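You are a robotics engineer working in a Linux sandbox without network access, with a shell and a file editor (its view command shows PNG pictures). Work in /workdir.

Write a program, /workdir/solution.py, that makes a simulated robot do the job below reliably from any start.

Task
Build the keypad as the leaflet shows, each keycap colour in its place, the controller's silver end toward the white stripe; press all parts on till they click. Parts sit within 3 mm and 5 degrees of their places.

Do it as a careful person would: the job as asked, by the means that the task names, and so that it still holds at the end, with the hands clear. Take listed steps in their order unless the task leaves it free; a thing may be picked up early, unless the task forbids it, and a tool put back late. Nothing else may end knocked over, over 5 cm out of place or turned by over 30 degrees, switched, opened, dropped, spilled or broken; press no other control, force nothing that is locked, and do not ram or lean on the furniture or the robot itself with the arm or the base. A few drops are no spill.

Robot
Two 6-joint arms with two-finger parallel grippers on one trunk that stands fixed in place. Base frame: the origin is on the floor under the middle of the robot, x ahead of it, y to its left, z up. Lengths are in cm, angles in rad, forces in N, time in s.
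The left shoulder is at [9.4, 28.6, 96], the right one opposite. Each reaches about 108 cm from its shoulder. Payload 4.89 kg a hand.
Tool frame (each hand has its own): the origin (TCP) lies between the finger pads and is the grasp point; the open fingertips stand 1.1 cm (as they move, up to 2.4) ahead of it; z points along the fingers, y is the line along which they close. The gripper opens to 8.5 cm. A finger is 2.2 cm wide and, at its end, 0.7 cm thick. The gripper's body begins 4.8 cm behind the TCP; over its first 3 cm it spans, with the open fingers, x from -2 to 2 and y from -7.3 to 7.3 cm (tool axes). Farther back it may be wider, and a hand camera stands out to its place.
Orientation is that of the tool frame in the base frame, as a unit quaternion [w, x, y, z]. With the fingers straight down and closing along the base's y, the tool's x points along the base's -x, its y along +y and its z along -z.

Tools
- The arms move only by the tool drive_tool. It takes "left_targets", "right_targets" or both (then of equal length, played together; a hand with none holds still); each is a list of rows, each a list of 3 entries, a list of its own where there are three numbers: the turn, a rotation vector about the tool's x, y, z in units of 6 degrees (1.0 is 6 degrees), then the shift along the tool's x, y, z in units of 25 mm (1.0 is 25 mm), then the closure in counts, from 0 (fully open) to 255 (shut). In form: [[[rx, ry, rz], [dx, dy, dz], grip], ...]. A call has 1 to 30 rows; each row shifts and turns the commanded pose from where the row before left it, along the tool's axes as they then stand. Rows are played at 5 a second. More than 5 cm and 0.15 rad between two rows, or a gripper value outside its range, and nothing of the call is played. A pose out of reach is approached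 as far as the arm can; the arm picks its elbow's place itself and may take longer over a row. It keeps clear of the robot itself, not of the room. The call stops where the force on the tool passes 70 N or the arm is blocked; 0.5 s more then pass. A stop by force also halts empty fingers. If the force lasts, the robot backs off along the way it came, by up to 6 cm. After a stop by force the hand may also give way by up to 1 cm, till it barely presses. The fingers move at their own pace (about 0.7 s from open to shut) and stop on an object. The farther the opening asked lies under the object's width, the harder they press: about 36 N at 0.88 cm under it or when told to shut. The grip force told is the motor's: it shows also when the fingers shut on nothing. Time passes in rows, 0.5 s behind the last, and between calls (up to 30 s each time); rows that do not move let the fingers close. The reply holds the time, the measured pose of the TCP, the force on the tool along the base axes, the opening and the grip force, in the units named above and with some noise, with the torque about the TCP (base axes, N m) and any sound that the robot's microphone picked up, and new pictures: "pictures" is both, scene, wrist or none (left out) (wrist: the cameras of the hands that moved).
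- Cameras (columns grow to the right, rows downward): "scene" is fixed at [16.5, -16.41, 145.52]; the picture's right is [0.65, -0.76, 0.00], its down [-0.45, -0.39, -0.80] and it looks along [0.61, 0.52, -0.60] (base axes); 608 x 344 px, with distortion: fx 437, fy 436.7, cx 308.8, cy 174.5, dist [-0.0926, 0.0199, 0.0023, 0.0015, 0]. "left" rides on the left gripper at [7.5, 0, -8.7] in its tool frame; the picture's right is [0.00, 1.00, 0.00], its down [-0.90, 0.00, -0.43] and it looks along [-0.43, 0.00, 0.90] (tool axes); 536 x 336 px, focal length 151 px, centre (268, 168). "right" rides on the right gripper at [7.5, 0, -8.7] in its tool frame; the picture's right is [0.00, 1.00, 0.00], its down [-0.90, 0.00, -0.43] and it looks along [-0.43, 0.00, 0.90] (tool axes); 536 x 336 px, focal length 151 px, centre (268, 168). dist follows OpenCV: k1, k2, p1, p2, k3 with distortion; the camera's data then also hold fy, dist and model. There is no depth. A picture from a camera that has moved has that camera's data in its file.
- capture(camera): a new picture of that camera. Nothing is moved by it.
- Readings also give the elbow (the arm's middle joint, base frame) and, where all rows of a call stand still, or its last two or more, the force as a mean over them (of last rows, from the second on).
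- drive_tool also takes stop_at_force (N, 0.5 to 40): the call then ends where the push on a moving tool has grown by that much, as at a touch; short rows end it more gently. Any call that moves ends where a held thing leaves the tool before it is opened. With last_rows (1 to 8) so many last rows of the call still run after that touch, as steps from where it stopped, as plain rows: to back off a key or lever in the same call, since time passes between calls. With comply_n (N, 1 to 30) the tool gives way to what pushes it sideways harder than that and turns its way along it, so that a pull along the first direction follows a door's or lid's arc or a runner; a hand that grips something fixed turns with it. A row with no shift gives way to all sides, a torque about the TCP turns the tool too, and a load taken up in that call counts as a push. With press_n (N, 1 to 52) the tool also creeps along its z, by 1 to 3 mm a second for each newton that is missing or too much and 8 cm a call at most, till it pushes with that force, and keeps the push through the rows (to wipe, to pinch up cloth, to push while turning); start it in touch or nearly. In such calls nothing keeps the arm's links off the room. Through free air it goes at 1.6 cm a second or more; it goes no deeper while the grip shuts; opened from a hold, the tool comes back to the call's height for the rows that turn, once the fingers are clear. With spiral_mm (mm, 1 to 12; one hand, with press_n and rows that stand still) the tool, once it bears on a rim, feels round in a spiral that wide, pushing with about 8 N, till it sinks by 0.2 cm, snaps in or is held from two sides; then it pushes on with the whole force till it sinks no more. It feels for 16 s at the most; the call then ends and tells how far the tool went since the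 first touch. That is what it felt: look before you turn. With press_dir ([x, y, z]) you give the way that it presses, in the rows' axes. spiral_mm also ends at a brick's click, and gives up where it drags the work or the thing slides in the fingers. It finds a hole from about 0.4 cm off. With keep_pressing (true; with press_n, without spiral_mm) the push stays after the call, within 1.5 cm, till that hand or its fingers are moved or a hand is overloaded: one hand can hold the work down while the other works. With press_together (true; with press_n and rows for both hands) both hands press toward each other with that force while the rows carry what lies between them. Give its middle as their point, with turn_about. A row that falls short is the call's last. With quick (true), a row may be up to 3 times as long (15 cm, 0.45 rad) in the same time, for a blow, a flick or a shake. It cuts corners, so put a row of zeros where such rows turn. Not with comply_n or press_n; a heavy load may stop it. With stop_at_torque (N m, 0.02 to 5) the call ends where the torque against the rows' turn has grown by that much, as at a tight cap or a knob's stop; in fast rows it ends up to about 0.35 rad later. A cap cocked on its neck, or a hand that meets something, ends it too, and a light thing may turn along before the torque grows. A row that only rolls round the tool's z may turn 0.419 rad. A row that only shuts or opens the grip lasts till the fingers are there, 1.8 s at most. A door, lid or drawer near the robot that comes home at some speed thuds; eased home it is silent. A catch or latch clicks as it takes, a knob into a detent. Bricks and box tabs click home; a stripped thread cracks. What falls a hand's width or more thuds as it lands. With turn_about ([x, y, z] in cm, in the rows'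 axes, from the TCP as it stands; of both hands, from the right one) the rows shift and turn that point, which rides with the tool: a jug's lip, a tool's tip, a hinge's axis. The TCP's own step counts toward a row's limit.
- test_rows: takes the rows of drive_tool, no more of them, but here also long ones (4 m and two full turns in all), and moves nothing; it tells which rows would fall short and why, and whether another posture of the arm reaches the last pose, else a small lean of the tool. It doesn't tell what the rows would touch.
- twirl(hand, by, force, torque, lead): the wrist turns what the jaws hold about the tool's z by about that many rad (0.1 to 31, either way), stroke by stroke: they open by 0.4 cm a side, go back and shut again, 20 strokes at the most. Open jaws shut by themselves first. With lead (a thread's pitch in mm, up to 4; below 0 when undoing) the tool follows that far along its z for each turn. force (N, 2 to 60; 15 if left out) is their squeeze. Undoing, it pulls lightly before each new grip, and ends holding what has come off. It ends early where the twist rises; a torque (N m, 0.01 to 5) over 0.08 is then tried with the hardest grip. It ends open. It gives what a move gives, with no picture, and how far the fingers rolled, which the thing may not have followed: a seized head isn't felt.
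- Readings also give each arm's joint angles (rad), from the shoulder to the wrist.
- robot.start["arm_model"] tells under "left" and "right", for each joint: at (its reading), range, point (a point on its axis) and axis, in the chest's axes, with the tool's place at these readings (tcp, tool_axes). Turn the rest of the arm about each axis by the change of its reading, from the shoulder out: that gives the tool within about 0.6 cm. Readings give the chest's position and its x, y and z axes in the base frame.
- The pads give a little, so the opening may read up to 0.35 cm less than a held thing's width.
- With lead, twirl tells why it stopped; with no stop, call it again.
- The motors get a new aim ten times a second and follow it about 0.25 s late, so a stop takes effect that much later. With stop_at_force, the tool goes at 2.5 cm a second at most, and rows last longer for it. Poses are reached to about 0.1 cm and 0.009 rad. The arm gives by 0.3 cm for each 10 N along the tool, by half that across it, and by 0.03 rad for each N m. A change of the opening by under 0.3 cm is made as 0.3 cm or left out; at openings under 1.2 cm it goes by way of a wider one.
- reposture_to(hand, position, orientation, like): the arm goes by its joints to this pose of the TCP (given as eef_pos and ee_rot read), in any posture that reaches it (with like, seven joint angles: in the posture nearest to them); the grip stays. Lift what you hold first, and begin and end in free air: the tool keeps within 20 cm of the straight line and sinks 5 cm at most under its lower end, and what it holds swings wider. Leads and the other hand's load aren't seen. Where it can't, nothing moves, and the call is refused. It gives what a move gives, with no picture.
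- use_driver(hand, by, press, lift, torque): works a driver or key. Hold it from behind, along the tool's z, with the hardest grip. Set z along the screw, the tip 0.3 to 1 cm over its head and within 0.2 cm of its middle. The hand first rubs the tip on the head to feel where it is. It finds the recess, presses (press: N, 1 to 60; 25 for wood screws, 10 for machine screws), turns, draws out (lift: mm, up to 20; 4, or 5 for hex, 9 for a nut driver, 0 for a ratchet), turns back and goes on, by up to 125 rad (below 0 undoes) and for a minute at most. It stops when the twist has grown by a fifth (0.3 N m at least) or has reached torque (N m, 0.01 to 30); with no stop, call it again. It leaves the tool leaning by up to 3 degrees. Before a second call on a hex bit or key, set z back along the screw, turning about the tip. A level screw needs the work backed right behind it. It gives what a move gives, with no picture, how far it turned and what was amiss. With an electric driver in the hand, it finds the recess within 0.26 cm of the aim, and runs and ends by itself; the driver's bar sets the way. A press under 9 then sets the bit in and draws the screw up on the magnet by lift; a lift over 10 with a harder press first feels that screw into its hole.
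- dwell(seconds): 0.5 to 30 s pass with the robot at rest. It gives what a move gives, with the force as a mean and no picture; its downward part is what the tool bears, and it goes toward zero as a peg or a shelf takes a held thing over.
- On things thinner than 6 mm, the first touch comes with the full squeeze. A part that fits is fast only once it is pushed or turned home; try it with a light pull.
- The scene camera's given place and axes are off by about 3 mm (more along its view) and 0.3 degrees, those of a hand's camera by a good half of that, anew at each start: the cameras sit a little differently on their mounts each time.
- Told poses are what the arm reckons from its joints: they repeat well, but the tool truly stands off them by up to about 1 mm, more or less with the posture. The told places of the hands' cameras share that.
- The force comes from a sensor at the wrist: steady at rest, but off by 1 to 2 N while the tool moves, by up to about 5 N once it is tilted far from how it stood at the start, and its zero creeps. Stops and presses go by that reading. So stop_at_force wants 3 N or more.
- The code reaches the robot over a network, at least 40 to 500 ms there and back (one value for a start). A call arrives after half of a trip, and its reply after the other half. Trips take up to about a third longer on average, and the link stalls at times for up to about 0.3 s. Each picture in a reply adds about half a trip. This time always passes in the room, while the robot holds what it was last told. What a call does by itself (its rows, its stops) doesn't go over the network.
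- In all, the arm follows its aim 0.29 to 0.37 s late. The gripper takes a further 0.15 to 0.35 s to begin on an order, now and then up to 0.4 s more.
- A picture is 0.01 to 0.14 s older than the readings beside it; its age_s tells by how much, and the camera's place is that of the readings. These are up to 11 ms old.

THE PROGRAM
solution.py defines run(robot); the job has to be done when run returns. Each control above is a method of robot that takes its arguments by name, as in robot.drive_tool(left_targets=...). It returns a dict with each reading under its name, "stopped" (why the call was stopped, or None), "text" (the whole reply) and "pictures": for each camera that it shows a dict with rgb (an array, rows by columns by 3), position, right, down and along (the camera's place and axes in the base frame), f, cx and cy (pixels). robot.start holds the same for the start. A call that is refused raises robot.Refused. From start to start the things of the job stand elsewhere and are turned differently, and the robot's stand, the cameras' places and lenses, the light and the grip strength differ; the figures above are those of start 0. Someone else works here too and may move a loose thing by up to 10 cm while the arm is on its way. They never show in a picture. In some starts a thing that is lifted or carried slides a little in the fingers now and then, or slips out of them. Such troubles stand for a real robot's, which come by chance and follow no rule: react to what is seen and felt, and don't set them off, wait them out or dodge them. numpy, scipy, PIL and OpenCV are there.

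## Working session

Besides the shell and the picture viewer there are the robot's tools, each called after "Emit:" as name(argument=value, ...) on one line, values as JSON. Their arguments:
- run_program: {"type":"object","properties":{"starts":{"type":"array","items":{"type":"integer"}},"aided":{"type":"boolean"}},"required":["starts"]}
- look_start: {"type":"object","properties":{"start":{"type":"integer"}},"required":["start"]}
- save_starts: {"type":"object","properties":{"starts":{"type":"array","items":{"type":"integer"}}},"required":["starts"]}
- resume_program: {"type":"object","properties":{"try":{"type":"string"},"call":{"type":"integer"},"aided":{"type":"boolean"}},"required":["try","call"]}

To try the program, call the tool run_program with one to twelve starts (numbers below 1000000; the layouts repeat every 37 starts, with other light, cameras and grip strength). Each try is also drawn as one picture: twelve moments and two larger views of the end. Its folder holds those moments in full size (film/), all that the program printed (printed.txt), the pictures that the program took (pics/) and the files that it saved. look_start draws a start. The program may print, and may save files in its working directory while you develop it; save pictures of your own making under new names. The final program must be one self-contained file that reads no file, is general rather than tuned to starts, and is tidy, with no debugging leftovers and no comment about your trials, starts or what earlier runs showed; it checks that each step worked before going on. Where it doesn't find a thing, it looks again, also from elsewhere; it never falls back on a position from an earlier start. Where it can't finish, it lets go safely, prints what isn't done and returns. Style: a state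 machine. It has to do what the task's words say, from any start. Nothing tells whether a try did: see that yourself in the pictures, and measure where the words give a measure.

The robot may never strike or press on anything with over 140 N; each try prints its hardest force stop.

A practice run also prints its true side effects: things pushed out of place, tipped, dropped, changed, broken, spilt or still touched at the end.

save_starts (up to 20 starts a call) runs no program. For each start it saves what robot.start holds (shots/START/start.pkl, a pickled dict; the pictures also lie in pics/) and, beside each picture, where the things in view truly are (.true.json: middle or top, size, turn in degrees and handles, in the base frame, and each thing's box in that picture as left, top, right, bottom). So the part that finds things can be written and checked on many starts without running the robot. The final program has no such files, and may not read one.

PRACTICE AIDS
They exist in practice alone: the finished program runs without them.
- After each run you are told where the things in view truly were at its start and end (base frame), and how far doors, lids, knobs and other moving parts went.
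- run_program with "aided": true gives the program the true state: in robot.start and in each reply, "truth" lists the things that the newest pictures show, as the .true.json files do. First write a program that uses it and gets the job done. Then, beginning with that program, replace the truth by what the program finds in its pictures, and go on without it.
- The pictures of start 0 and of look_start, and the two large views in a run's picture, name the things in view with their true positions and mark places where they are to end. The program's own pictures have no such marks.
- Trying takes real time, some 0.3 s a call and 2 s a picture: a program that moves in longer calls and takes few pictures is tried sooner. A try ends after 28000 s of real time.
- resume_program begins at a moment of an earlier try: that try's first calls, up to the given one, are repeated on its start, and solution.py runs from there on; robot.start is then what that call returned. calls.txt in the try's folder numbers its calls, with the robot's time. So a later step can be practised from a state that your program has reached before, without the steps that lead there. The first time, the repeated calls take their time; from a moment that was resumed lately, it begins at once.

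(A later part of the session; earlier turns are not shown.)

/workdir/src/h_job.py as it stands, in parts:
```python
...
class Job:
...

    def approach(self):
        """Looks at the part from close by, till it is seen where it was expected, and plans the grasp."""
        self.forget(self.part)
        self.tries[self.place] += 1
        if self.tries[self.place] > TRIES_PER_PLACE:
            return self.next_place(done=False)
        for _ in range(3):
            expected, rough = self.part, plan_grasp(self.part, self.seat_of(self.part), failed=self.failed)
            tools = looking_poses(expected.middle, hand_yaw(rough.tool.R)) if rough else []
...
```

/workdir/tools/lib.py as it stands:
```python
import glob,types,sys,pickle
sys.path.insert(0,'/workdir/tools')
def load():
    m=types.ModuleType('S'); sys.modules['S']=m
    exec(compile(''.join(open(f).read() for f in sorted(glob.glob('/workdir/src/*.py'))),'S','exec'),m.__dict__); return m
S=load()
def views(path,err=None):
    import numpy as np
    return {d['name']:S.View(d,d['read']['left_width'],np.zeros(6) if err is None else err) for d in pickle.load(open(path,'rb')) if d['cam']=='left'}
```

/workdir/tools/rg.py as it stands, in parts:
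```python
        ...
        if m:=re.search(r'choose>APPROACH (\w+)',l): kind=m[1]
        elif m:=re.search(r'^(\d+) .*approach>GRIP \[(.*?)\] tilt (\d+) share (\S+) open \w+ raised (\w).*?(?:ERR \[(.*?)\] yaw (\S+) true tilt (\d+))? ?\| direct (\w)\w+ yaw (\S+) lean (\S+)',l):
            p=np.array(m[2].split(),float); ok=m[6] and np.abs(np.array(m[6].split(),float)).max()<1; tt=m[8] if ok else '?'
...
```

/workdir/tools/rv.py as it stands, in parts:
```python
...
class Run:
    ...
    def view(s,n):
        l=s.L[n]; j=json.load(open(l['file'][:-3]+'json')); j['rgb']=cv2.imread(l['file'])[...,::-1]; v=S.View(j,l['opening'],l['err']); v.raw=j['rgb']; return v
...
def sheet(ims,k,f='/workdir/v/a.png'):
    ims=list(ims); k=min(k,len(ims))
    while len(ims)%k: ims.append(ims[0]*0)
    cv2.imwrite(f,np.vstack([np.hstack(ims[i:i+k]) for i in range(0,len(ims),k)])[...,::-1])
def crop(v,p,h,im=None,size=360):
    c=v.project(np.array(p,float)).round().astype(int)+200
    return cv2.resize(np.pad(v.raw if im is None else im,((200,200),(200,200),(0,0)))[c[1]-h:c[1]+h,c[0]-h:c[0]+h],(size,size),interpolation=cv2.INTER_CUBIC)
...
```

Emit:
run_program(starts=[81,82,83,85,86,87,88,89,90,91], aided=true)

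```text
start 81: the program ran to its end; ended at 2146 s after 902 calls; force stops 0; side effects: none; picture: runs/025_start81/film.png
truly, at the start (base frame, cm): keypad case middle [87.3, 37.2, 75.7], turned -87.0 degrees; controller board middle [89.8, 55.5, 74.6], turned -120.0 degrees; keypad screen middle [88.9, 20.3, 75.0], turned 117.0 degrees; key switch middle [94.1, 56.7, 74.9], turned -110.0 degrees; red keycap middle [75.0, 38.2, 74.6], turned 105.0 degrees; key switch middle [96.4, 62.4, 74.9], turned 123.0 degrees; orange keycap middle [69.0, 10.7, 74.6], turned -100.0 degrees; key switch middle [96.7, 48.7, 74.9], turned -94.0 degrees; yellow keycap middle [69.1, 32.6, 74.6], turned -130.0 degrees; key switch middle [71.6, 58.1, 74.9], turned 112.0 degrees; green keycap middle [97.3, 33.7, 74.6], turned -42.0 degrees; key switch middle [70.5, 64.8, 74.9], turned -123.0 degrees; white keycap middle [68.9, 45.0, 74.6], turned 133.0 degrees; key switch middle [75.7, 43.1, 74.9], turned -27.0 degrees; pink keycap middle [79.0, 23.2, 74.6], turned 119.0 degrees; key switch middle [96.1, 39.6, 74.9], turned -82.0 degrees
truly, at the end (base frame, cm): keypad case middle [87.4, 37.3, 75.7], turned -87.0 degrees; keypad screen middle [87.4, 37.3, 77.0], turned 93.0 degrees; red keycap middle [91.1, 40.8, 77.3], turned -177.0 degrees; orange keycap middle [91.2, 38.6, 77.3], turned -177.0 degrees; yellow keycap middle [91.3, 36.4, 77.3], turned -177.0 degrees; green keycap middle [91.4, 34.2, 77.3], turned 3.0 degrees; white keycap middle [83.5, 40.5, 77.3], turned -177.0 degrees; pink keycap middle [83.6, 38.3, 77.3], turned -87.0 degrees; purple keycap middle [83.7, 36.1, 77.3], turned 3.0 degrees; blue keycap middle [83.8, 33.9, 77.3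], turned 93.0 degrees; brass knob middle [87.7, 32.4, 77.1], turned 26.0 degrees; brass knob middle [87.2, 42.2, 77.1], turned -109.0 degrees; switch holder middle [79.5, 53.7, 74.7], turned -90.0 degrees; teal kit box left front ear middle [72.4, -34.7, 74.1], turned to -0.0 degrees (shut 90.0, open 0.0); teal kit box left side middle [72.4, -23.9, 74.1], turned to 0.0 degrees (shut 90.0, open 0.0)
truly, parts that move: teal kit box left front ear turns from 90 (shut) to 0 (open) degrees: -0 at the start, -0 to -0 on the way, -0 at the end; teal kit box left side turns from 90 (shut) to 0 (open) degrees: 0 at the start, 0 to 0 on the way, 0 at the end
The keypad is built.
calls 902 cpu 201 {'set_down': 25, 'carry!': 1, 'grip!': 4, 'set_down!': 3}

start 82: the program ran to its end; ended at 1371 s after 656 calls; force stops 0; side effects: none; picture: runs/025_start82/film.png
truly, at the start (base frame, cm): keypad case middle [75.8, 38.8, 75.7], turned -178.0 degrees; controller board middle [93.0, 37.7, 74.6], turned -118.0 degrees; keypad screen middle [85.4, 60.2, 75.0], turned 173.0 degrees; key switch middle [82.2, 54.1, 74.9], turned 12.0 degrees; red keycap middle [90.4, 26.7, 74.6], turned -102.0 degrees; key switch middle [67.5, 28.1, 74.9], turned 49.0 degrees; orange keycap middle [68.9, 23.7, 74.6], turned -104.0 degrees; key switch middle [82.9, 28.6, 74.9], turned -123.0 degrees; yellow keycap middle [91.0, 21.6, 74.6], turned 134.0 degrees; key switch middle [65.8, 37.5, 74.9], turned -96.0 degrees; green keycap middle [77.0, 27.3, 74.6], turned 40.0 degrees; key switch middle [64.4, 64.4, 74.9], turned -151.0 degrees; white keycap middle [92.4, 10.5, 74.6], turned -112.0 degrees; key switch middle [95.9, 62.5, 74.9], turned 101.0 degrees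; pink keycap middle [92.5, 43.6, 74.6], turned 82.0 degrees; key switch middle [95.6, 57.8, 74.9], turned -85.0 degrees
truly, at the end (base frame, cm): keypad case middle [75.8, 39.0, 75.7], turned -178.0 degrees; keypad screen middle [75.8, 39.0, 77.0], turned -178.0 degrees; red keycap middle [79.3, 35.3, 77.3], turned -88.0 degrees; orange keycap middle [77.1, 35.2, 77.3], turned -88.0 degrees; yellow keycap middle [74.9, 35.1, 77.3], turned 93.0 degrees; green keycap middle [72.7, 35.0, 77.3], turned 2.0 degrees; key switch middle [72.4, 42.6, 76.1], turned -178.0 degrees; white keycap middle [79.0, 42.9, 77.3], turned -178.0 degrees; pink keycap middle [76.8, 42.8, 77.3], turned 92.0 degrees; purple keycap middle [74.6, 42.7, 77.3], turned -178.0 degrees; key switch middle [72.7, 35.0, 76.1], turned -88.0 degrees; blue keycap middle [72.4, 42.6, 77.3], turned 2.0 degrees; brass knob middle [80.7, 39.1, 77.1], turned -65.0 degrees; brass knob middle [71.0, 38.8, 77.1], turned 70.0 degrees; switch holder middle [74.5, 53.7, 74.7], turned -90.0 degrees; teal kit box left front ear middle [67.4, -34.7, 74.1], turned to -0.0 degrees (shut 90.0, open 0.0)
truly, parts that move: teal kit box left front ear turns from 90 (shut) to 0 (open) degrees: -0 at the start, -0 to -0 on the way, -0 at the end
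The keypad is built.
calls 656 cpu 136 {'set_down': 15, 'survey': 2}

start 83: the program ran to its end; ended at 1498 s after 753 calls; force stops 0; side effects: none; picture: runs/025_start83/film.png
truly, at the start (base frame, cm): keypad case middle [79.1, 35.8, 75.7], turned -95.0 degrees; controller board middle [87.3, 50.3, 74.6], turned -94.0 degrees; keypad screen middle [94.9, 44.5, 75.0], turned -82.0 degrees; key switch middle [68.3, 34.4, 74.9], turned 141.0 degrees; red keycap middle [84.7, 18.8, 74.6], turned -38.0 degrees; key switch middle [67.3, 59.4, 74.9], turned -89.0 degrees; orange keycap middle [91.4, 19.7, 74.6], turned 20.0 degrees; key switch middle [64.4, 54.2, 74.9], turned -169.0 degrees; yellow keycap middle [81.3, 45.9, 74.6], turned -107.0 degrees; key switch middle [69.9, 65.7, 74.9], turned -118.0 degrees; green keycap middle [64.2, 43.6, 74.6], turned -33.0 degrees; key switch middle [65.2, 67.7, 74.9], turned 128.0 degrees; white keycap middle [71.7, 19.2, 74.6], turned -95.0 degrees; key switch middle [65.6, 49.7, 74.9], turned 168.0 degrees; pink keycap middle [88.5, 38.4, 74.6], turned 156.0 degrees; key switch middle [73.1, 23.5, 74.9], turned -130.0 degrees
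truly, at the end (base frame, cm): keypad case middle [79.2, 36.0, 75.7], turned -95.0 degrees; keypad screen middle [79.2, 36.0, 77.0], turned -95.0 degrees; red keycap middle [83.3, 39.0, 77.3], turned -94.0 degrees; orange keycap middle [83.1, 36.8, 77.3], turned 85.0 degrees; key switch middle [82.7, 32.4, 76.1], turned -94.0 degrees; yellow keycap middle [82.9, 34.6, 77.3], turned 85.0 degrees; key switch middle [75.1, 33.1, 76.1], turned 85.0 degrees; green keycap middle [82.7, 32.4, 77.3], turned -5.0 degrees; white keycap middle [75.7, 39.6, 77.3], turned -5.0 degrees; pink keycap middle [75.5, 37.5, 77.3], turned 85.0 degrees; purple keycap middle [75.3, 35.3, 77.3], turned -5.0 degrees; blue keycap middle [75.1, 33.1, 77.3], turned 175.0 degrees; brass knob middle [78.8, 31.1, 77.1], turned 113.0 degrees; brass knob middle [79.6, 40.9, 77.1], turned 18.0 degrees; switch holder middle [74.5, 53.7, 74.7], turned -90.0 degrees; teal kit box left front ear middle [67.4, -34.7, 74.1], turned to -0.0 degrees (shut 90.0, open 0.0)
truly, parts that move: teal kit box left front ear turns from 90 (shut) to 0 (open) degrees: -0 at the start, -0 to -0 on the way, -0 at the end
The keypad is built.
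calls 753 cpu 156 {'set_down': 17, 'survey': 3, 'push_home!': 1}

start 85: the program ran to its end; ended at 1038 s after 555 calls; force stops 0; side effects: none; picture: runs/025_start85/film.png
truly, at the start (base frame, cm): keypad case middle [79.5, 36.3, 75.7], turned -90.0 degrees; controller board middle [65.6, 19.1, 74.6], turned 5.0 degrees; keypad screen middle [89.9, 38.7, 75.0], turned -117.0 degrees; key switch middle [68.8, 44.0, 74.9], turned -175.0 degrees; red keycap middle [69.8, 29.3, 74.6], turned -159.0 degrees; key switch middle [95.5, 38.1, 74.9], turned -119.0 degrees; orange keycap middle [93.2, 17.5, 74.6], turned -112.0 degrees; key switch middle [84.4, 55.9, 74.9], turned -68.0 degrees; yellow keycap middle [94.1, 21.8, 74.6], turned -152.0 degrees; key switch middle [83.9, 19.8, 74.9], turned 48.0 degrees; green keycap middle [93.3, 27.2, 74.6], turned 1.0 degrees; key switch middle [67.5, 48.1, 74.9], turned -13.0 degrees; white keycap middle [66.8, 53.1, 74.6], turned 45.0 degrees; key switch middle [74.1, 23.1, 74.9], turned 133.0 degrees; pink keycap middle [88.9, 20.6, 74.6], turned 66.0 degrees; key switch middle [67.4, 38.4, 74.9], turned -56.0 degrees
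truly, at the end (base frame, cm): keypad case middle [79.8, 39.2, 75.7], turned -90.0 degrees; keypad screen middle [79.8, 39.2, 77.0], turned -90.0 degrees; red keycap middle [83.6, 42.6, 77.3], turned -89.0 degrees; orange keycap middle [83.6, 40.4, 77.3], turned -90.0 degrees; yellow keycap middle [83.6, 38.2, 77.3], turned -90.0 degrees; green keycap middle [83.6, 36.0, 77.3], turned 91.0 degrees; key switch middle [83.6, 36.0, 76.1], turned -90.0 degrees; white keycap middle [76.0, 42.5, 77.3], turned 0.0 degrees; pink keycap middle [76.0, 40.3, 77.3], turned 0.0 degrees; key switch middle [76.0, 35.9, 76.1], turned 1.0 degrees; purple keycap middle [76.0, 38.1, 77.3], turned -90.0 degrees; blue keycap middle [76.0, 35.9, 77.3], turned -89.0 degrees; brass knob middle [79.8, 44.1, 77.1], turned 60.0 degrees; brass knob middle [79.9, 34.3, 77.1], turned -157.0 degrees; switch holder middle [74.5, 53.8, 74.7], turned -90.0 degrees; teal kit box left front ear middle [67.4, -34.7, 74.1], turned to -0.0 degrees (shut 90.0, open 0.0)
truly, parts that move: teal kit box left front ear turns from 90 (shut) to 0 (open) degrees: -0 at the start, -0 to -0 on the way, -0 at the end
The keypad is built.
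calls 555 cpu 117 {'calibrate!': 1, 'set_down': 8, 'survey': 2}

start 86: the program ran to its end; ended at 2389 s after 1037 calls; force stops 0; side effects: none; picture: runs/025_start86/film.png
truly, at the start (base frame, cm): keypad case middle [80.0, 41.3, 75.7], turned -92.0 degrees; controller board middle [63.7, 56.3, 74.6], turned 97.0 degrees; keypad screen middle [90.8, 56.4, 75.0], turned 148.0 degrees; key switch middle [88.7, 46.5, 74.9], turned 88.0 degrees; red keycap middle [68.7, 38.6, 74.6], turned 46.0 degrees; key switch middle [83.4, 69.1, 74.9], turned 81.0 degrees; orange keycap middle [95.0, 33.7, 74.6], turned 57.0 degrees; key switch middle [90.8, 39.6, 74.9], turned 165.0 degrees; yellow keycap middle [93.1, 27.3, 74.6], turned 73.0 degrees; key switch middle [93.5, 62.0, 74.9], turned 19.0 degrees; green keycap middle [76.5, 27.0, 74.6], turned 49.0 degrees; key switch middle [84.0, 65.1, 74.9], turned -129.0 degrees; white keycap middle [68.6, 48.1, 74.6], turned -94.0 degrees; key switch middle [85.4, 60.8, 74.9], turned -1.0 degrees; pink keycap middle [72.1, 18.2, 74.6], turned 5.0 degrees; key switch middle [85.3, 53.4, 74.9], turned 19.0 degrees
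truly, at the end (base frame, cm): keypad case middle [82.7, 44.3, 75.7], turned -33.0 degrees; keypad screen middle [82.7, 44.3, 77.0], turned 147.0 degrees; red keycap middle [68.1, 41.2, 75.0], turned -43.0 degrees; key switch middle [67.3, 40.3, 74.8], turned -43.0 degrees; orange keycap middle [83.8, 48.1, 77.3], turned -123.0 degrees; yellow keycap middle [85.6, 46.9, 77.3], turned 57.0 degrees; green keycap middle [83.4, 33.6, 75.0], turned 86.0 degrees; white keycap middle [77.9, 42.8, 77.3], turned 57.0 degrees; pink keycap middle [79.7, 41.6, 77.3], turned -123.0 degrees; key switch middle [84.6, 33.6, 74.8], turned 170.0 degrees; purple keycap middle [81.6, 40.5, 77.3], turned -122.0 degrees; blue keycap middle [83.4, 39.3, 77.3], turned 147.0 degrees; brass knob middle [78.5, 46.9, 77.1], turned 44.0 degrees; brass knob middle [86.8, 41.6, 77.1], turned 79.0 degrees; switch holder middle [74.5, 58.7, 74.7], turned -90.0 degrees; teal kit box left front ear middle [67.4, -29.7, 74.1], turned to -0.0 degrees (shut 90.0, open 0.0)
truly, parts that move: teal kit box left front ear turns from 90 (shut) to 0 (open) degrees: -0 at the start, -0 to -0 on the way, -0 at the end
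The keypad is built.
calls 1037 cpu 287 {'grip!': 12, 'set_down': 18, 'survey': 28, 'push_home': 1, 'set_down!': 1}

start 87: the program ran to its end; ended at 1544 s after 782 calls; force stops 0; side effects: none; picture: runs/025_start87/film.png
truly, at the start (base frame, cm): keypad case middle [80.5, 33.8, 75.7], turned -93.0 degrees; controller board middle [63.0, 47.8, 74.6], turned -106.0 degrees; keypad screen middle [64.1, 34.1, 75.0], turned -112.0 degrees; key switch middle [86.7, 62.1, 74.9], turned 128.0 degrees; red keycap middle [90.6, 12.4, 74.6], turned -157.0 degrees; key switch middle [96.0, 26.0, 74.9], turned -58.0 degrees; orange keycap middle [67.0, 41.2, 74.6], turned -144.0 degrees; key switch middle [93.6, 57.3, 74.9], turned -73.0 degrees; yellow keycap middle [88.7, 21.1, 74.6], turned -41.0 degrees; key switch middle [72.1, 63.3, 74.9], turned 107.0 degrees; green keycap middle [71.4, 40.6, 74.6], turned 56.0 degrees; key switch middle [81.6, 51.2, 74.9], turned -62.0 degrees; white keycap middle [83.6, 44.4, 74.6], turned -24.0 degrees; key switch middle [95.6, 48.7, 74.9], turned 77.0 degrees; pink keycap middle [89.6, 36.5, 74.6], turned 85.0 degrees; key switch middle [68.1, 71.2, 74.9], turned 22.0 degrees
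truly, at the end (base frame, cm): keypad case middle [80.2, 33.8, 75.7], turned -92.0 degrees; keypad screen middle [80.2, 33.8, 77.0], turned 87.0 degrees; red keycap middle [84.2, 37.0, 77.3], turned -93.0 degrees; key switch middle [83.9, 30.4, 76.1], turned -3.0 degrees; orange keycap middle [84.1, 34.8, 77.3], turned -92.0 degrees; yellow keycap middle [84.0, 32.6, 77.3], turned -93.0 degrees; green keycap middle [83.9, 30.4, 77.3], turned -2.0 degrees; white keycap middle [76.6, 37.3, 77.3], turned -93.0 degrees; pink keycap middle [76.5, 35.1, 77.3], turned 178.0 degrees; purple keycap middle [76.4, 32.9, 77.3], turned 177.0 degrees; key switch middle [76.3, 30.7, 76.1], turned 177.0 degrees; blue keycap middle [76.3, 30.7, 77.3], turned 177.0 degrees; brass knob middle [80.0, 28.9, 77.1], turned -116.0 degrees; brass knob middle [80.4, 38.7, 77.1], turned 152.0 degrees; switch holder middle [74.5, 53.7, 74.7], turned -90.0 degrees; teal kit box left front ear middle [67.4, -34.7, 74.1], turned to -0.0 degrees (shut 90.0, open 0.0)
truly, parts that move: teal kit box left front ear turns from 90 (shut) to 0 (open) degrees: -0 at the start, -0 to -0 on the way, -0 at the end
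The keypad is built.
calls 782 cpu 184 {'set_down': 19, 'survey': 1, 'grip!': 1}

start 88: the program ran to its end; ended at 1439 s after 769 calls; force stops 0; side effects: none; picture: runs/025_start88/film.png
truly, at the start (base frame, cm): keypad case middle [70.8, 36.1, 75.7], turned 105.0 degrees; controller board middle [64.7, 47.2, 74.6], turned 12.0 degrees; keypad screen middle [85.6, 53.0, 75.0], turned -49.0 degrees; key switch middle [62.4, 58.3, 74.9], turned -106.0 degrees; red keycap middle [89.1, 32.0, 74.6], turned -154.0 degrees; key switch middle [85.2, 29.0, 74.9], turned -115.0 degrees; orange keycap middle [83.5, 37.2, 74.6], turned -177.0 degrees; key switch middle [68.2, 52.0, 74.9], turned -132.0 degrees; yellow keycap middle [82.8, 45.9, 74.6], turned -167.0 degrees; key switch middle [66.2, 61.3, 74.9], turned -174.0 degrees; green keycap middle [88.4, 18.6, 74.6], turned 165.0 degrees; key switch middle [91.6, 39.7, 74.9], turned -64.0 degrees; white keycap middle [64.8, 12.5, 74.6], turned 155.0 degrees; key switch middle [85.8, 41.5, 74.9], turned 37.0 degrees; pink keycap middle [93.6, 34.1, 74.6], turned -149.0 degrees; key switch middle [82.0, 69.6, 74.9], turned 160.0 degrees
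truly, at the end (base frame, cm): keypad case middle [70.6, 36.0, 75.7], turned 105.0 degrees; keypad screen middle [70.6, 36.0, 77.0], turned -75.0 degrees; red keycap middle [67.8, 31.8, 77.3], turned 15.0 degrees; key switch middle [66.1, 38.2, 76.1], turned -165.0 degrees; orange keycap middle [67.2, 33.9, 77.3], turned 105.0 degrees; key switch middle [73.4, 40.1, 76.1], turned 15.0 degrees; yellow keycap middle [66.7, 36.1, 77.3], turned 105.0 degrees; green keycap middle [66.1, 38.2, 77.3], turned 106.0 degrees; white keycap middle [75.2, 33.8, 77.3], turned 105.0 degrees; pink keycap middle [74.6, 35.9, 77.3], turned -75.0 degrees; purple keycap middle [74.0, 38.0, 77.3], turned -76.0 degrees; blue keycap middle [73.4, 40.1, 77.3], turned 105.0 degrees; brass knob middle [71.9, 31.2, 77.1], turned 84.0 degrees; brass knob middle [69.4, 40.7, 77.1], turned 39.0 degrees; switch holder middle [74.4, 53.7, 74.7], turned -90.0 degrees; teal kit box left front ear middle [67.4, -34.7, 74.1], turned to -0.0 degrees (shut 90.0, open 0.0)
truly, parts that move: teal kit box left front ear turns from 90 (shut) to 0 (open) degrees: -0 at the start, -0 to -0 on the way, -0 at the end
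The keypad is built.
calls 769 cpu 201 {'set_down': 19, 'carry!': 1, 'survey': 6}

start 89: the program ran to its end; ended at 1020 s after 465 calls; force stops 0; side effects: none; picture: runs/025_start89/film.png
truly, at the start (base frame, cm): keypad case middle [90.1, 35.3, 75.7], turned -108.0 degrees; controller board middle [95.7, 61.9, 74.6], turned -77.0 degrees; keypad screen middle [83.6, 66.8, 75.0], turned 147.0 degrees; key switch middle [69.8, 39.0, 74.9], turned -141.0 degrees; red keycap middle [89.4, 19.3, 74.6], turned 153.0 degrees; key switch middle [77.9, 37.0, 74.9], turned 3.0 degrees; orange keycap middle [74.3, 38.7, 74.6], turned 110.0 degrees; key switch middle [90.3, 60.8, 74.9], turned -171.0 degrees; yellow keycap middle [68.2, 43.9, 74.6], turned -90.0 degrees; key switch middle [72.7, 33.1, 74.9], turned 175.0 degrees; green keycap middle [63.9, 38.5, 74.6], turned 42.0 degrees; key switch middle [93.5, 49.4, 74.9], turned -38.0 degrees; white keycap middle [68.0, 28.1, 74.6], turned 127.0 degrees; key switch middle [84.8, 50.6, 74.9], turned 33.0 degrees; pink keycap middle [80.0, 24.6, 74.6], turned 28.0 degrees; key switch middle [63.2, 31.7, 74.9], turned 36.0 degrees
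truly, at the end (base frame, cm): keypad case middle [89.7, 34.8, 75.7], turned -108.0 degrees; keypad screen middle [89.7, 34.8, 77.0], turned -108.0 degrees; key switch middle [85.1, 32.8, 76.1], turned -107.0 degrees; red keycap middle [94.3, 36.8, 77.3], turned -108.0 degrees; orange keycap middle [93.6, 34.7, 77.3], turned 162.0 degrees; key switch middle [92.3, 30.5, 76.1], turned -108.0 degrees; yellow keycap middle [93.0, 32.6, 77.3], turned -18.0 degrees; green keycap middle [92.3, 30.5, 77.3], turned 72.0 degrees; white keycap middle [87.1, 39.1, 77.3], turned 163.0 degrees; pink keycap middle [86.4, 37.0, 77.3], turned 72.0 degrees; purple keycap middle [85.7, 34.9, 77.3], turned -107.0 degrees; blue keycap middle [85.1, 32.8, 77.3], turned -107.0 degrees; brass knob middle [91.2, 39.5, 77.1], turned -174.0 degrees; brass knob middle [88.2, 30.2, 77.1], turned -130.0 degrees; switch holder middle [74.5, 53.7, 74.7], turned -90.0 degrees; teal kit box left front ear middle [67.4, -34.7, 74.1], turned to -0.0 degrees (shut 90.0, open 0.0)
truly, parts that move: teal kit box left front ear turns from 90 (shut) to 0 (open) degrees: -0 at the start, -0 to -0 on the way, -0 at the end
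The keypad is built.
calls 465 cpu 98 {'set_down': 6}

start 90: the program ran to its end; ended at 2235 s after 910 calls; force stops 0; side effects: none; picture: runs/025_start90/film.png
truly, at the start (base frame, cm): keypad case middle [78.6, 32.3, 75.7], turned 91.0 degrees; controller board middle [64.9, 39.5, 74.6], turned -87.0 degrees; keypad screen middle [84.2, 51.2, 75.0], turned -95.0 degrees; key switch middle [79.8, 69.5, 74.9], turned 33.0 degrees; red keycap middle [62.9, 34.6, 74.6], turned 53.0 degrees; key switch middle [98.8, 61.3, 74.9], turned -51.0 degrees; orange keycap middle [88.5, 30.6, 74.6], turned 101.0 degrees; key switch middle [70.5, 34.7, 74.9], turned 10.0 degrees; yellow keycap middle [74.2, 13.8, 74.6], turned 76.0 degrees; key switch middle [79.5, 64.1, 74.9], turned -28.0 degrees; green keycap middle [80.6, 43.6, 74.6], turned 115.0 degrees; key switch middle [71.9, 44.1, 74.9], turned -168.0 degrees; white keycap middle [94.9, 37.1, 74.6], turned -132.0 degrees; key switch middle [68.2, 48.6, 74.9], turned -43.0 degrees; pink keycap middle [89.7, 43.6, 74.6], turned 62.0 degrees; key switch middle [90.3, 34.6, 74.9], turned 41.0 degrees
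truly, at the end (base frame, cm): keypad case middle [78.6, 32.3, 75.7], turned 93.0 degrees; keypad screen middle [78.6, 32.3, 77.0], turned 93.0 degrees; red keycap middle [75.0, 28.7, 77.3], turned -177.0 degrees; orange keycap middle [74.9, 30.9, 77.3], turned -176.0 degrees; yellow keycap middle [74.8, 33.1, 77.3], turned 3.0 degrees; green keycap middle [74.7, 35.3, 77.3], turned -177.0 degrees; white keycap middle [82.6, 29.2, 77.3], turned 94.0 degrees; pink keycap middle [82.5, 31.4, 77.3], turned -177.0 degrees; purple keycap middle [82.4, 33.6, 77.3], turned 3.0 degrees; blue keycap middle [82.2, 35.8, 77.3], turned -177.0 degrees; brass knob middle [78.4, 37.1, 77.1], turned -110.0 degrees; brass knob middle [78.9, 27.4, 77.1], turned 71.0 degrees; switch holder middle [74.5, 53.7, 74.7], turned -90.0 degrees; teal kit box left front ear middle [67.4, -34.7, 74.2], turned to 0.0 degrees (shut 90.0, open 0.0); teal kit box left side middle [67.4, -23.9, 74.1], turned to 0.0 degrees (shut 90.0, open 0.0); teal kit box left back ear middle [67.4, -13.2, 74.1], turned to 0.0 degrees (shut 90.0, open 0.0)
truly, parts that move: teal kit box left front ear turns from 90 (shut) to 0 (open) degrees: 0 at the start, 0 to 0 on the way, 0 at the end; teal kit box left side turns from 90 (shut) to 0 (open) degrees: 0 at the start, 0 to 0 on the way, 0 at the end; teal kit box left back ear turns from 90 (shut) to 0 (open) degrees: 0 at the start, 0 to 0 on the way, 0 at the end
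The keypad is built.
calls 910 cpu 222 {'set_down': 22, 'grip!': 2, 'survey': 2, 'push_home!': 2}

start 91: the program ran to its end; ended at 1769 s after 828 calls; force stops 0; side effects: none; picture: runs/025_start91/film.png
truly, at the start (base frame, cm): keypad case middle [77.9, 31.7, 75.7], turned -91.0 degrees; controller board middle [73.9, 72.5, 74.6], turned 138.0 degrees; keypad screen middle [86.6, 62.3, 75.0], turned 43.0 degrees; key switch middle [88.5, 54.6, 74.9], turned 131.0 degrees; red keycap middle [86.0, 48.8, 74.6], turned -113.0 degrees; key switch middle [91.7, 25.6, 74.9], turned -25.0 degrees; orange keycap middle [87.2, 17.9, 74.6], turned -138.0 degrees; key switch middle [68.7, 20.6, 74.9], turned 161.0 degrees; yellow keycap middle [63.9, 17.9, 74.6], turned 151.0 degrees; key switch middle [83.8, 68.7, 74.9], turned -2.0 degrees; green keycap middle [66.6, 37.5, 74.6], turned -66.0 degrees; key switch middle [69.0, 43.7, 74.9], turned 37.0 degrees; white keycap middle [81.3, 17.1, 74.6], turned -124.0 degrees; key switch middle [87.8, 27.2, 74.9], turned 104.0 degrees; pink keycap middle [74.6, 13.7, 74.6], turned -10.0 degrees; key switch middle [93.8, 44.3, 74.9], turned -98.0 degrees
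truly, at the end (base frame, cm): keypad case middle [81.6, 36.0, 75.7], turned -97.0 degrees; keypad screen middle [81.6, 36.0, 77.0], turned 83.0 degrees; key switch middle [85.0, 32.2, 76.1], turned -7.0 degrees; red keycap middle [85.8, 38.8, 77.3], turned 83.0 degrees; key switch middle [77.5, 33.2, 76.1], turned -7.0 degrees; orange keycap middle [85.5, 36.6, 77.3], turned -97.0 degrees; yellow keycap middle [85.3, 34.4, 77.3], turned -97.0 degrees; green keycap middle [85.0, 32.2, 77.3], turned -8.0 degrees; white keycap middle [78.3, 39.7, 77.3], turned 173.0 degrees; pink keycap middle [78.0, 37.5, 77.3], turned 83.0 degrees; purple keycap middle [77.7, 35.3, 77.3], turned 173.0 degrees; blue keycap middle [77.5, 33.2, 77.3], turned 83.0 degrees; brass knob middle [81.0, 31.1, 77.1], turned 152.0 degrees; brass knob middle [82.2, 40.8, 77.1], turned -163.0 degrees; switch holder middle [74.5, 53.7, 74.7], turned -90.0 degrees; teal kit box left front ear middle [67.4, -34.7, 74.1], turned to -0.0 degrees (shut 90.0, open 0.0)
truly, parts that move: teal kit box left front ear turns from 90 (shut) to 0 (open) degrees: -0 at the start, -0 to -0 on the way, -0 at the end
The keypad is built.
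calls 828 cpu 222 {'calibrate!': 1, 'set_down': 19, 'grip!': 5, 'survey': 1}
```

```bash
cd /workdir/tools; python odd.py 025_start86 170 90 | sed -e 's/err\[[^]]*\]t[0-9]* //g' | tail -42
```

```text
93 switch NOT THERE [85.47 60.74 75.01]
145 switch NOT THERE [75.79 51.01 74.94]
147 switch [90.97 62.89 74.88] t72 s0.82 R y7 l2>-33 c4.3
162 switch [80.38 71.27 74.95] t37 s0.83 R y-2 l11>-26 c2.7
177 switch [78.89 71.61 75.01] t0 s0.83 D y0 l0>0 c0.3 p7:0.11 p27:-0.03* ..
202 switch NOT THERE [75.84 50.91 74.94] ..
208 switch [76.03 50.89 74.87] t102 s0.21 R y87 l12>12 c13.7
223 switch [68.51 31.8 74.87] t102 s0.83 R y-1 l20>-10 c7.1 narrow
238 switch [65.3 32.5 74.87] t102 s0.85 R y2 l56>-9 c4.8
253 switch [65.12 24.87 74.95] t37 s0.87 D y-0 l37>0 c0.3 DROP far [93.47 28.62]
266 switch [91.12 41.22 74.87] t102 s0.82 R y-14 l2>-28 c5.9
281 switch [83.96 28.07 74.88] t72 s0.90 R y92 l56>-16 c3.7
330 orange [95.12 33.82 74.73] t0 s0.92 D y-35 l0>0 c0.5 DROP tray [76.51 55.68]
341 orange [76.34 55.67 76.21] t10 s0.91 RAISED R y22 l0>0 c5.8
418 pink [72.12 18.19 74.73] t0 s0.93 D y4 l0>0 c0.3 DROP tray [78.08 48.41]
429 pink [81.67 50.87 74.97] t93 s0.78 R y-19 l-34>56 c5.8 narrow
461 purple [74.79 22.11 74.73] t0 s0.97 D y44 l0>0 c0.5 DROP tray [69.7 53.44]
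472 purple [66.35 54.21 74.97] t93 s0.87 R y-42 l2>2 c7.8
487 purple [65.51 46.95 74.97] t93 s0.87 R y-0 l-34>56 c4.5
534 controller [63.35 56.51 74.71] t0 s0.82 D y-89 l0>0 c0.8 DROP keypad [80.02 39.49]
545 controller [80.81 37.95 76.63] t175 s0.89 RAISED R y18 l0>0 c16.0 <slip> !grip(grip w1.01)
557 controller [80.53 38.43 76.6] t172 s0.87 RAISED R y13 l0>0 c19.1 <[564] STOP pop [81.31, 38.52, 79.62] [1.1, -1.0, 6.9]> !grip(grip w1.01)
569 controller [80.34 38.99 76.58] t170 s0.85 RAISED R y22 l-12>-12 c16.8 !grip(grip w1.01) .. .. .. ..
599 controller [80.54 39.52 76.63] t171 s0.87 RAISED R y27 l-12>-12 c18.1 <slip> !grip(check w0.0)
610 controller [80.65 39.61 76.68] t8 s0.79 RAISED R y13 l12>12 c15.0 narrow
644 screen [90.87 56.51 75.08] t0 s0.91 D y58 l0>0 c0.3 DROP tray [77.72 47.96]
655 screen [78.39 48.99 77.09] t1 s0.87 RAISED R y22 l0>0 c6.7
688 knob [67.5 18.55 74.98] t0 s0.85 D y1 l0>0 c0.3 DROP seat [80.07 47.44]
701 knob [70.72 28.47 74.98] t0 s0.80 D y7 l0>0 c0.3 p7:1.67 p7s4:1.12 p27s5:0.75 insert>CARRY p7:1.28 p7s4:0.95 p27s5:0.81 insert>SET_DOWN
738 knob [77.15 29.65 74.98] t0 s0.82 D y7 l0>0 c0.3 p7:1.30 p7s4:1.32 p27s5:1.31 insert>CARRY p7:1.13 p7s4:0.94 p27s5:0.51 insert>SET_DOWN
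771 knob [76.23 29.61 74.98] t0 s0.79 D y7 l0>0 c0.3 p7:1.20 p7s4:1.21 p27s5:1.13 insert>CARRY p7:1.28 p7s4:1.23 p27s5:1.27 insert>SET_DOWN
805 knob [84.2 58.57 74.98] t0 s0.81 D y0 l0>0 c0.3 p7:1.26 p7s4:1.19 p27s5:1.06 insert>CARRY p7:1.13 p7s4:0.96 p27s5:0.13 p27:0.08 p36:-0.09* .
851 knob [82.06 45.1 77.07] t89 s0.94 RAISED R y-14 l-24>-24 c34.1 <touch> !grip(check w2.88)
860 knob [82. 45.34 77.38] t106 s0.93 RAISED R y81 l0>0 c13.0 !grip(grip w1.01)
872 knob MAKE WAY  [81.12 45.25 78.62] t [81.89 45.18 77.19] t91 s0.94 RAISED R y-4 l-24>-24 c29.0 <touch> !grip(check w2.88) .. .. .. .
899 knob [81.87 45.09 77.17] t87 s0.77 RAISED R y-14 l12>12 c38.1 <slip> !grip(grip w1.01)
911 knob [81.88 45.42 77.28] t84 s0.87 RAISED R y-18 l12>12 c32.7 narrow <slip> !grip(grip w1.01)
923 knob MAKE WAY  [81.21 45.18 78.62] t [82.08 45.12 76.98] t92 s0.94 RAISED R y-72 l-24>-24 c39.8 <touch> !grip(grip w1.01) .. .. .. ..
958 knob [82.25 45.46 77.09] t91 s0.93 RAISED R y-83 l-24>-24 c41.5 <slip> !set_down(check w0.0)
972 knob MAKE WAY  [80.67 47.24 78.62] t [81.34 47.88 77.06] t100 s0.95 RAISED R y66 l-24>-24 c30.9 narrow <touch> !grip(grip w1.01)
989 knob [81.1 48.36 77.13] t93 s0.92 RAISED R y-125 l-24>-24 c31.3
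1004 knob [73.25 36.19 75.12] t90 s0.83 R y-4 l-34>56 c3.7 <touch>
```

```bash
cd /workdir/tools && export OMP_NUM_THREADS=1 OPENBLAS_NUM_THREADS=1; awk '/^ 851 /{p=1} p' ../runs/025_start86/note.txt | grep -vE 'survey|SURVEY|recover>' | sed -E 's/stopped in row [0-9]+ \(left hand\): //; s/the force on the tool changed by as much.*row.s li?n?e?/touch/; s/ +/ /g; s/open \w+ //' | cut -c1-170 | head -70; python - <<'E'
from rv import *
R=Run('025_start86'); ns=[n for n,l in R.L.items() if l['state']=='approach' and n>850]; print(ns)
ims=[]
for n in [min(R.L,key=lambda q:abs(q-m)) for m in (707,853,855,874,901,925,927,960,974,991,993,1030)]:
    v=R.view(n); im=np.ascontiguousarray(crop(v,(81,44,77),62,size=300)); cv2.putText(im,str(n),(4,16),0,.55,(255,255,0),1); ims.append(im)
sheet(ims,6)
E
```

```text
 851 2003.0 choose>APPROACH knob at (+4.9, +0.0) [82.1 45.11 77.12] 0.80
 851 2012.1 approach>GRIP [82.06 45.1 77.07] tilt 89 share 0.94 raised True | direct False yaw -14 lean -24>-24 cost 34.1 spare 0.0 play 1.2
 [857] STOP touch None [81.96, 45.18, 80.62] [1.9, -1.1, 2.4]
 855 2021.5 grip SETBACK ['grip:1595', 'check:1394'] w 2.88
 860 2024.6 choose>APPROACH knob at (+4.9, +0.0) [81.99 45.14 77.12] 0.87
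 860 2033.2 approach>GRIP [82. 45.34 77.38] tilt 106 share 0.93 raised True | direct False yaw 81 lean 0>0 cost 13.0 spare 0.0 play 1.2
 864 2044.8 grip SETBACK ['grip:1601'] w 1.01
 872 2049.4 choose>APPROACH knob at (+4.9, +0.0) [81.8 45.18 77.12] 0.89
 872 2057.8 approach>APPROACH [81.12 45.25 78.62] tilt 90 share 0.85 raised True 
 876 2065.9 approach>GRIP [81.89 45.18 77.19] tilt 91 share 0.94 raised True | direct False yaw -4 lean -24>-24 cost 29.0 spare 0.0 play 1.2
 [882] STOP touch None [81.83, 45.22, 80.41] [1.7, -1.1, 2.1]
 880 2075.9 grip SETBACK ['grip:1595', 'check:1394'] w 2.88
 899 2102.8 choose>APPROACH knob at (+4.9, +0.0) [82.02 45.14 77.12] 0.90
 899 2111.4 approach>GRIP [81.87 45.09 77.17] tilt 87 share 0.77 raised True | direct False yaw -14 lean 12>12 cost 38.1 spare 0.0 play 1.2
 [906] STOP the held thing left the tool; the commanded pose is now the measured one None [82.32, 44.98, 80.47] [0.0, 0.0, 1.1]
 903 2125.3 grip SETBACK ['grip:1601'] w 1.01
 911 2129.3 choose>APPROACH knob at (+4.9, +0.0) [81.92 45.42 77.12] 0.93
 911 2136.9 approach>GRIP [81.88 45.42 77.28] tilt 84 share 0.87 raised True | direct False yaw -18 lean 12>12 cost 32.7 spare 0.0 play 0.6
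 [918] STOP the held thing left the tool; the commanded pose is now the measured one None [82.39, 45.18, 80.51] [0.7, -0.5, 3.1]
 915 2151.4 grip SETBACK ['grip:1601'] w 1.01
 923 2154.5 choose>APPROACH knob at (+4.9, +0.0) [81.94 45.15 77.12] 0.89
 923 2163.1 approach>APPROACH [81.21 45.18 78.62] tilt 90 share 0.80 raised True 
 927 2171.0 approach>GRIP [82.08 45.12 76.98] tilt 92 share 0.94 raised True | direct False yaw -72 lean -24>-24 cost 39.8 spare 0.0 play 1.2
 [933] STOP touch None [81.6, 46.61, 79.91] [0.6, 0.6, 2.1]
 931 2186.2 grip SETBACK ['grip:1601'] w 1.01
 958 2222.5 choose>APPROACH knob at (+4.9, +0.0) [82.58 45.79 76.98] 0.67
 958 2230.8 approach>GRIP [82.25 45.46 77.09] tilt 91 share 0.93 raised True | direct False yaw -83 lean -24>-24 cost 41.5 spare 0.0 play 1.2
 962 2242.2 grip>SET_DOWN w 1.99 (2.57) f 35.7 hold [-1. -0.33 3.8 ]
 [969] STOP the held thing left the tool; the commanded pose is now the measured one None [80.34, 42.04, 83.7] [1.4, 0.4, 1.2]
 966 2248.1 set_down SETBACK ['set_down:1619', 'travel:1407', 'check:1394'] w 0.0
 972 2250.8 choose>APPROACH knob at (+4.9, +0.0) [81.32 47.95 77.12] 0.96
 972 2258.2 approach>APPROACH [80.67 47.24 78.62] tilt 90 share 0.68 raised True 
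 976 2265.7 approach>GRIP [81.34 47.88 77.06] tilt 100 share 0.95 raised True | direct False yaw 66 lean -24>-24 cost 30.9 spare 0.0 play 0.6
 [982] STOP touch None [81.06, 47.16, 80.18] [1.8, 0.9, 1.6]
 980 2281.2 grip SETBACK ['grip:1601'] w 1.01
 989 2285.4 choose>APPROACH knob at (+4.9, +0.0) [81.37 47.87 77.06] 0.96
 989 2292.2 approach>GRIP [81.1 48.36 77.13] tilt 93 share 0.92 raised True | direct False yaw -125 lean -24>-24 cost 31.3 spare 0.0 play 1.2
 993 2304.5 grip>SET_DOWN w 1.72 (2.36) f 36.4 hold [0.7 0.79 2.9 ]
 997 2320.2 set_down>CHOOSE [73.3 35.91 75.15] tilt 93 yaw -90
1004 2320.2 choose>APPROACH knob at (+4.9, +0.0) [73.3 35.91 75.15] 1.00
1004 2327.3 approach>GRIP [73.25 36.19 75.12] tilt 90 share 0.83 raised False | direct False yaw -4 lean -34>56 cost 3.7 spare 0.0 play 1.2
1008 2337.5 grip>SET_DOWN w 1.99 (2.12) f 35.9 hold [-1. -0. 2.82]
 [1017] STOP touch None [68.21, 35.31, 76.62] [0.8, -0.2, 1.3]
1012 2352.9 set_down>CHOOSE [68.22 33.54 74.98] tilt 0 yaw 90
1019 2352.9 choose>APPROACH knob at (+4.9, +0.0) [68.22 33.54 74.98] 1.00
1019 2363.3 approach>GRIP [68.25 33.58 74.98] tilt 0 share 0.84 raised False | direct True yaw 0 lean 0>0 cost 0.1 spare 0.0 play 1.2
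1023 2371.7 grip>CARRY w 1.95 (2.02) f 35.9 hold [ 0.02 -0. 2.87]
1027 2377.5 carry>INSERT CERR [ 0.01 -0.02] 0.2 foot-seat [-0. -0.02 1.51] case [82.71 44.28] 
 [1033] press 7 None at [86.88 41.6 79.35] gap 0.12 None [] F [0.3, 0.8, 0.4] w 1.95
 [1034] press 27 None at [86.97 41.56 78.7 ] gap -0.53 snap [] F [-4.0, -1.3, 24.2] w 1.95
1032 2386.2 insert>CHOOSE 
1036 2386.2 choose>FINISH 
1036 2388.8 finish>DONE 
[853, 855, 862, 864, 874, 876, 878, 880, 901, 903, 913, 915, 925, 927, 929, 931, 960, 962, 974, 976, 978, 980, 991, 993, 1006, 1008, 1021, 1023]
```

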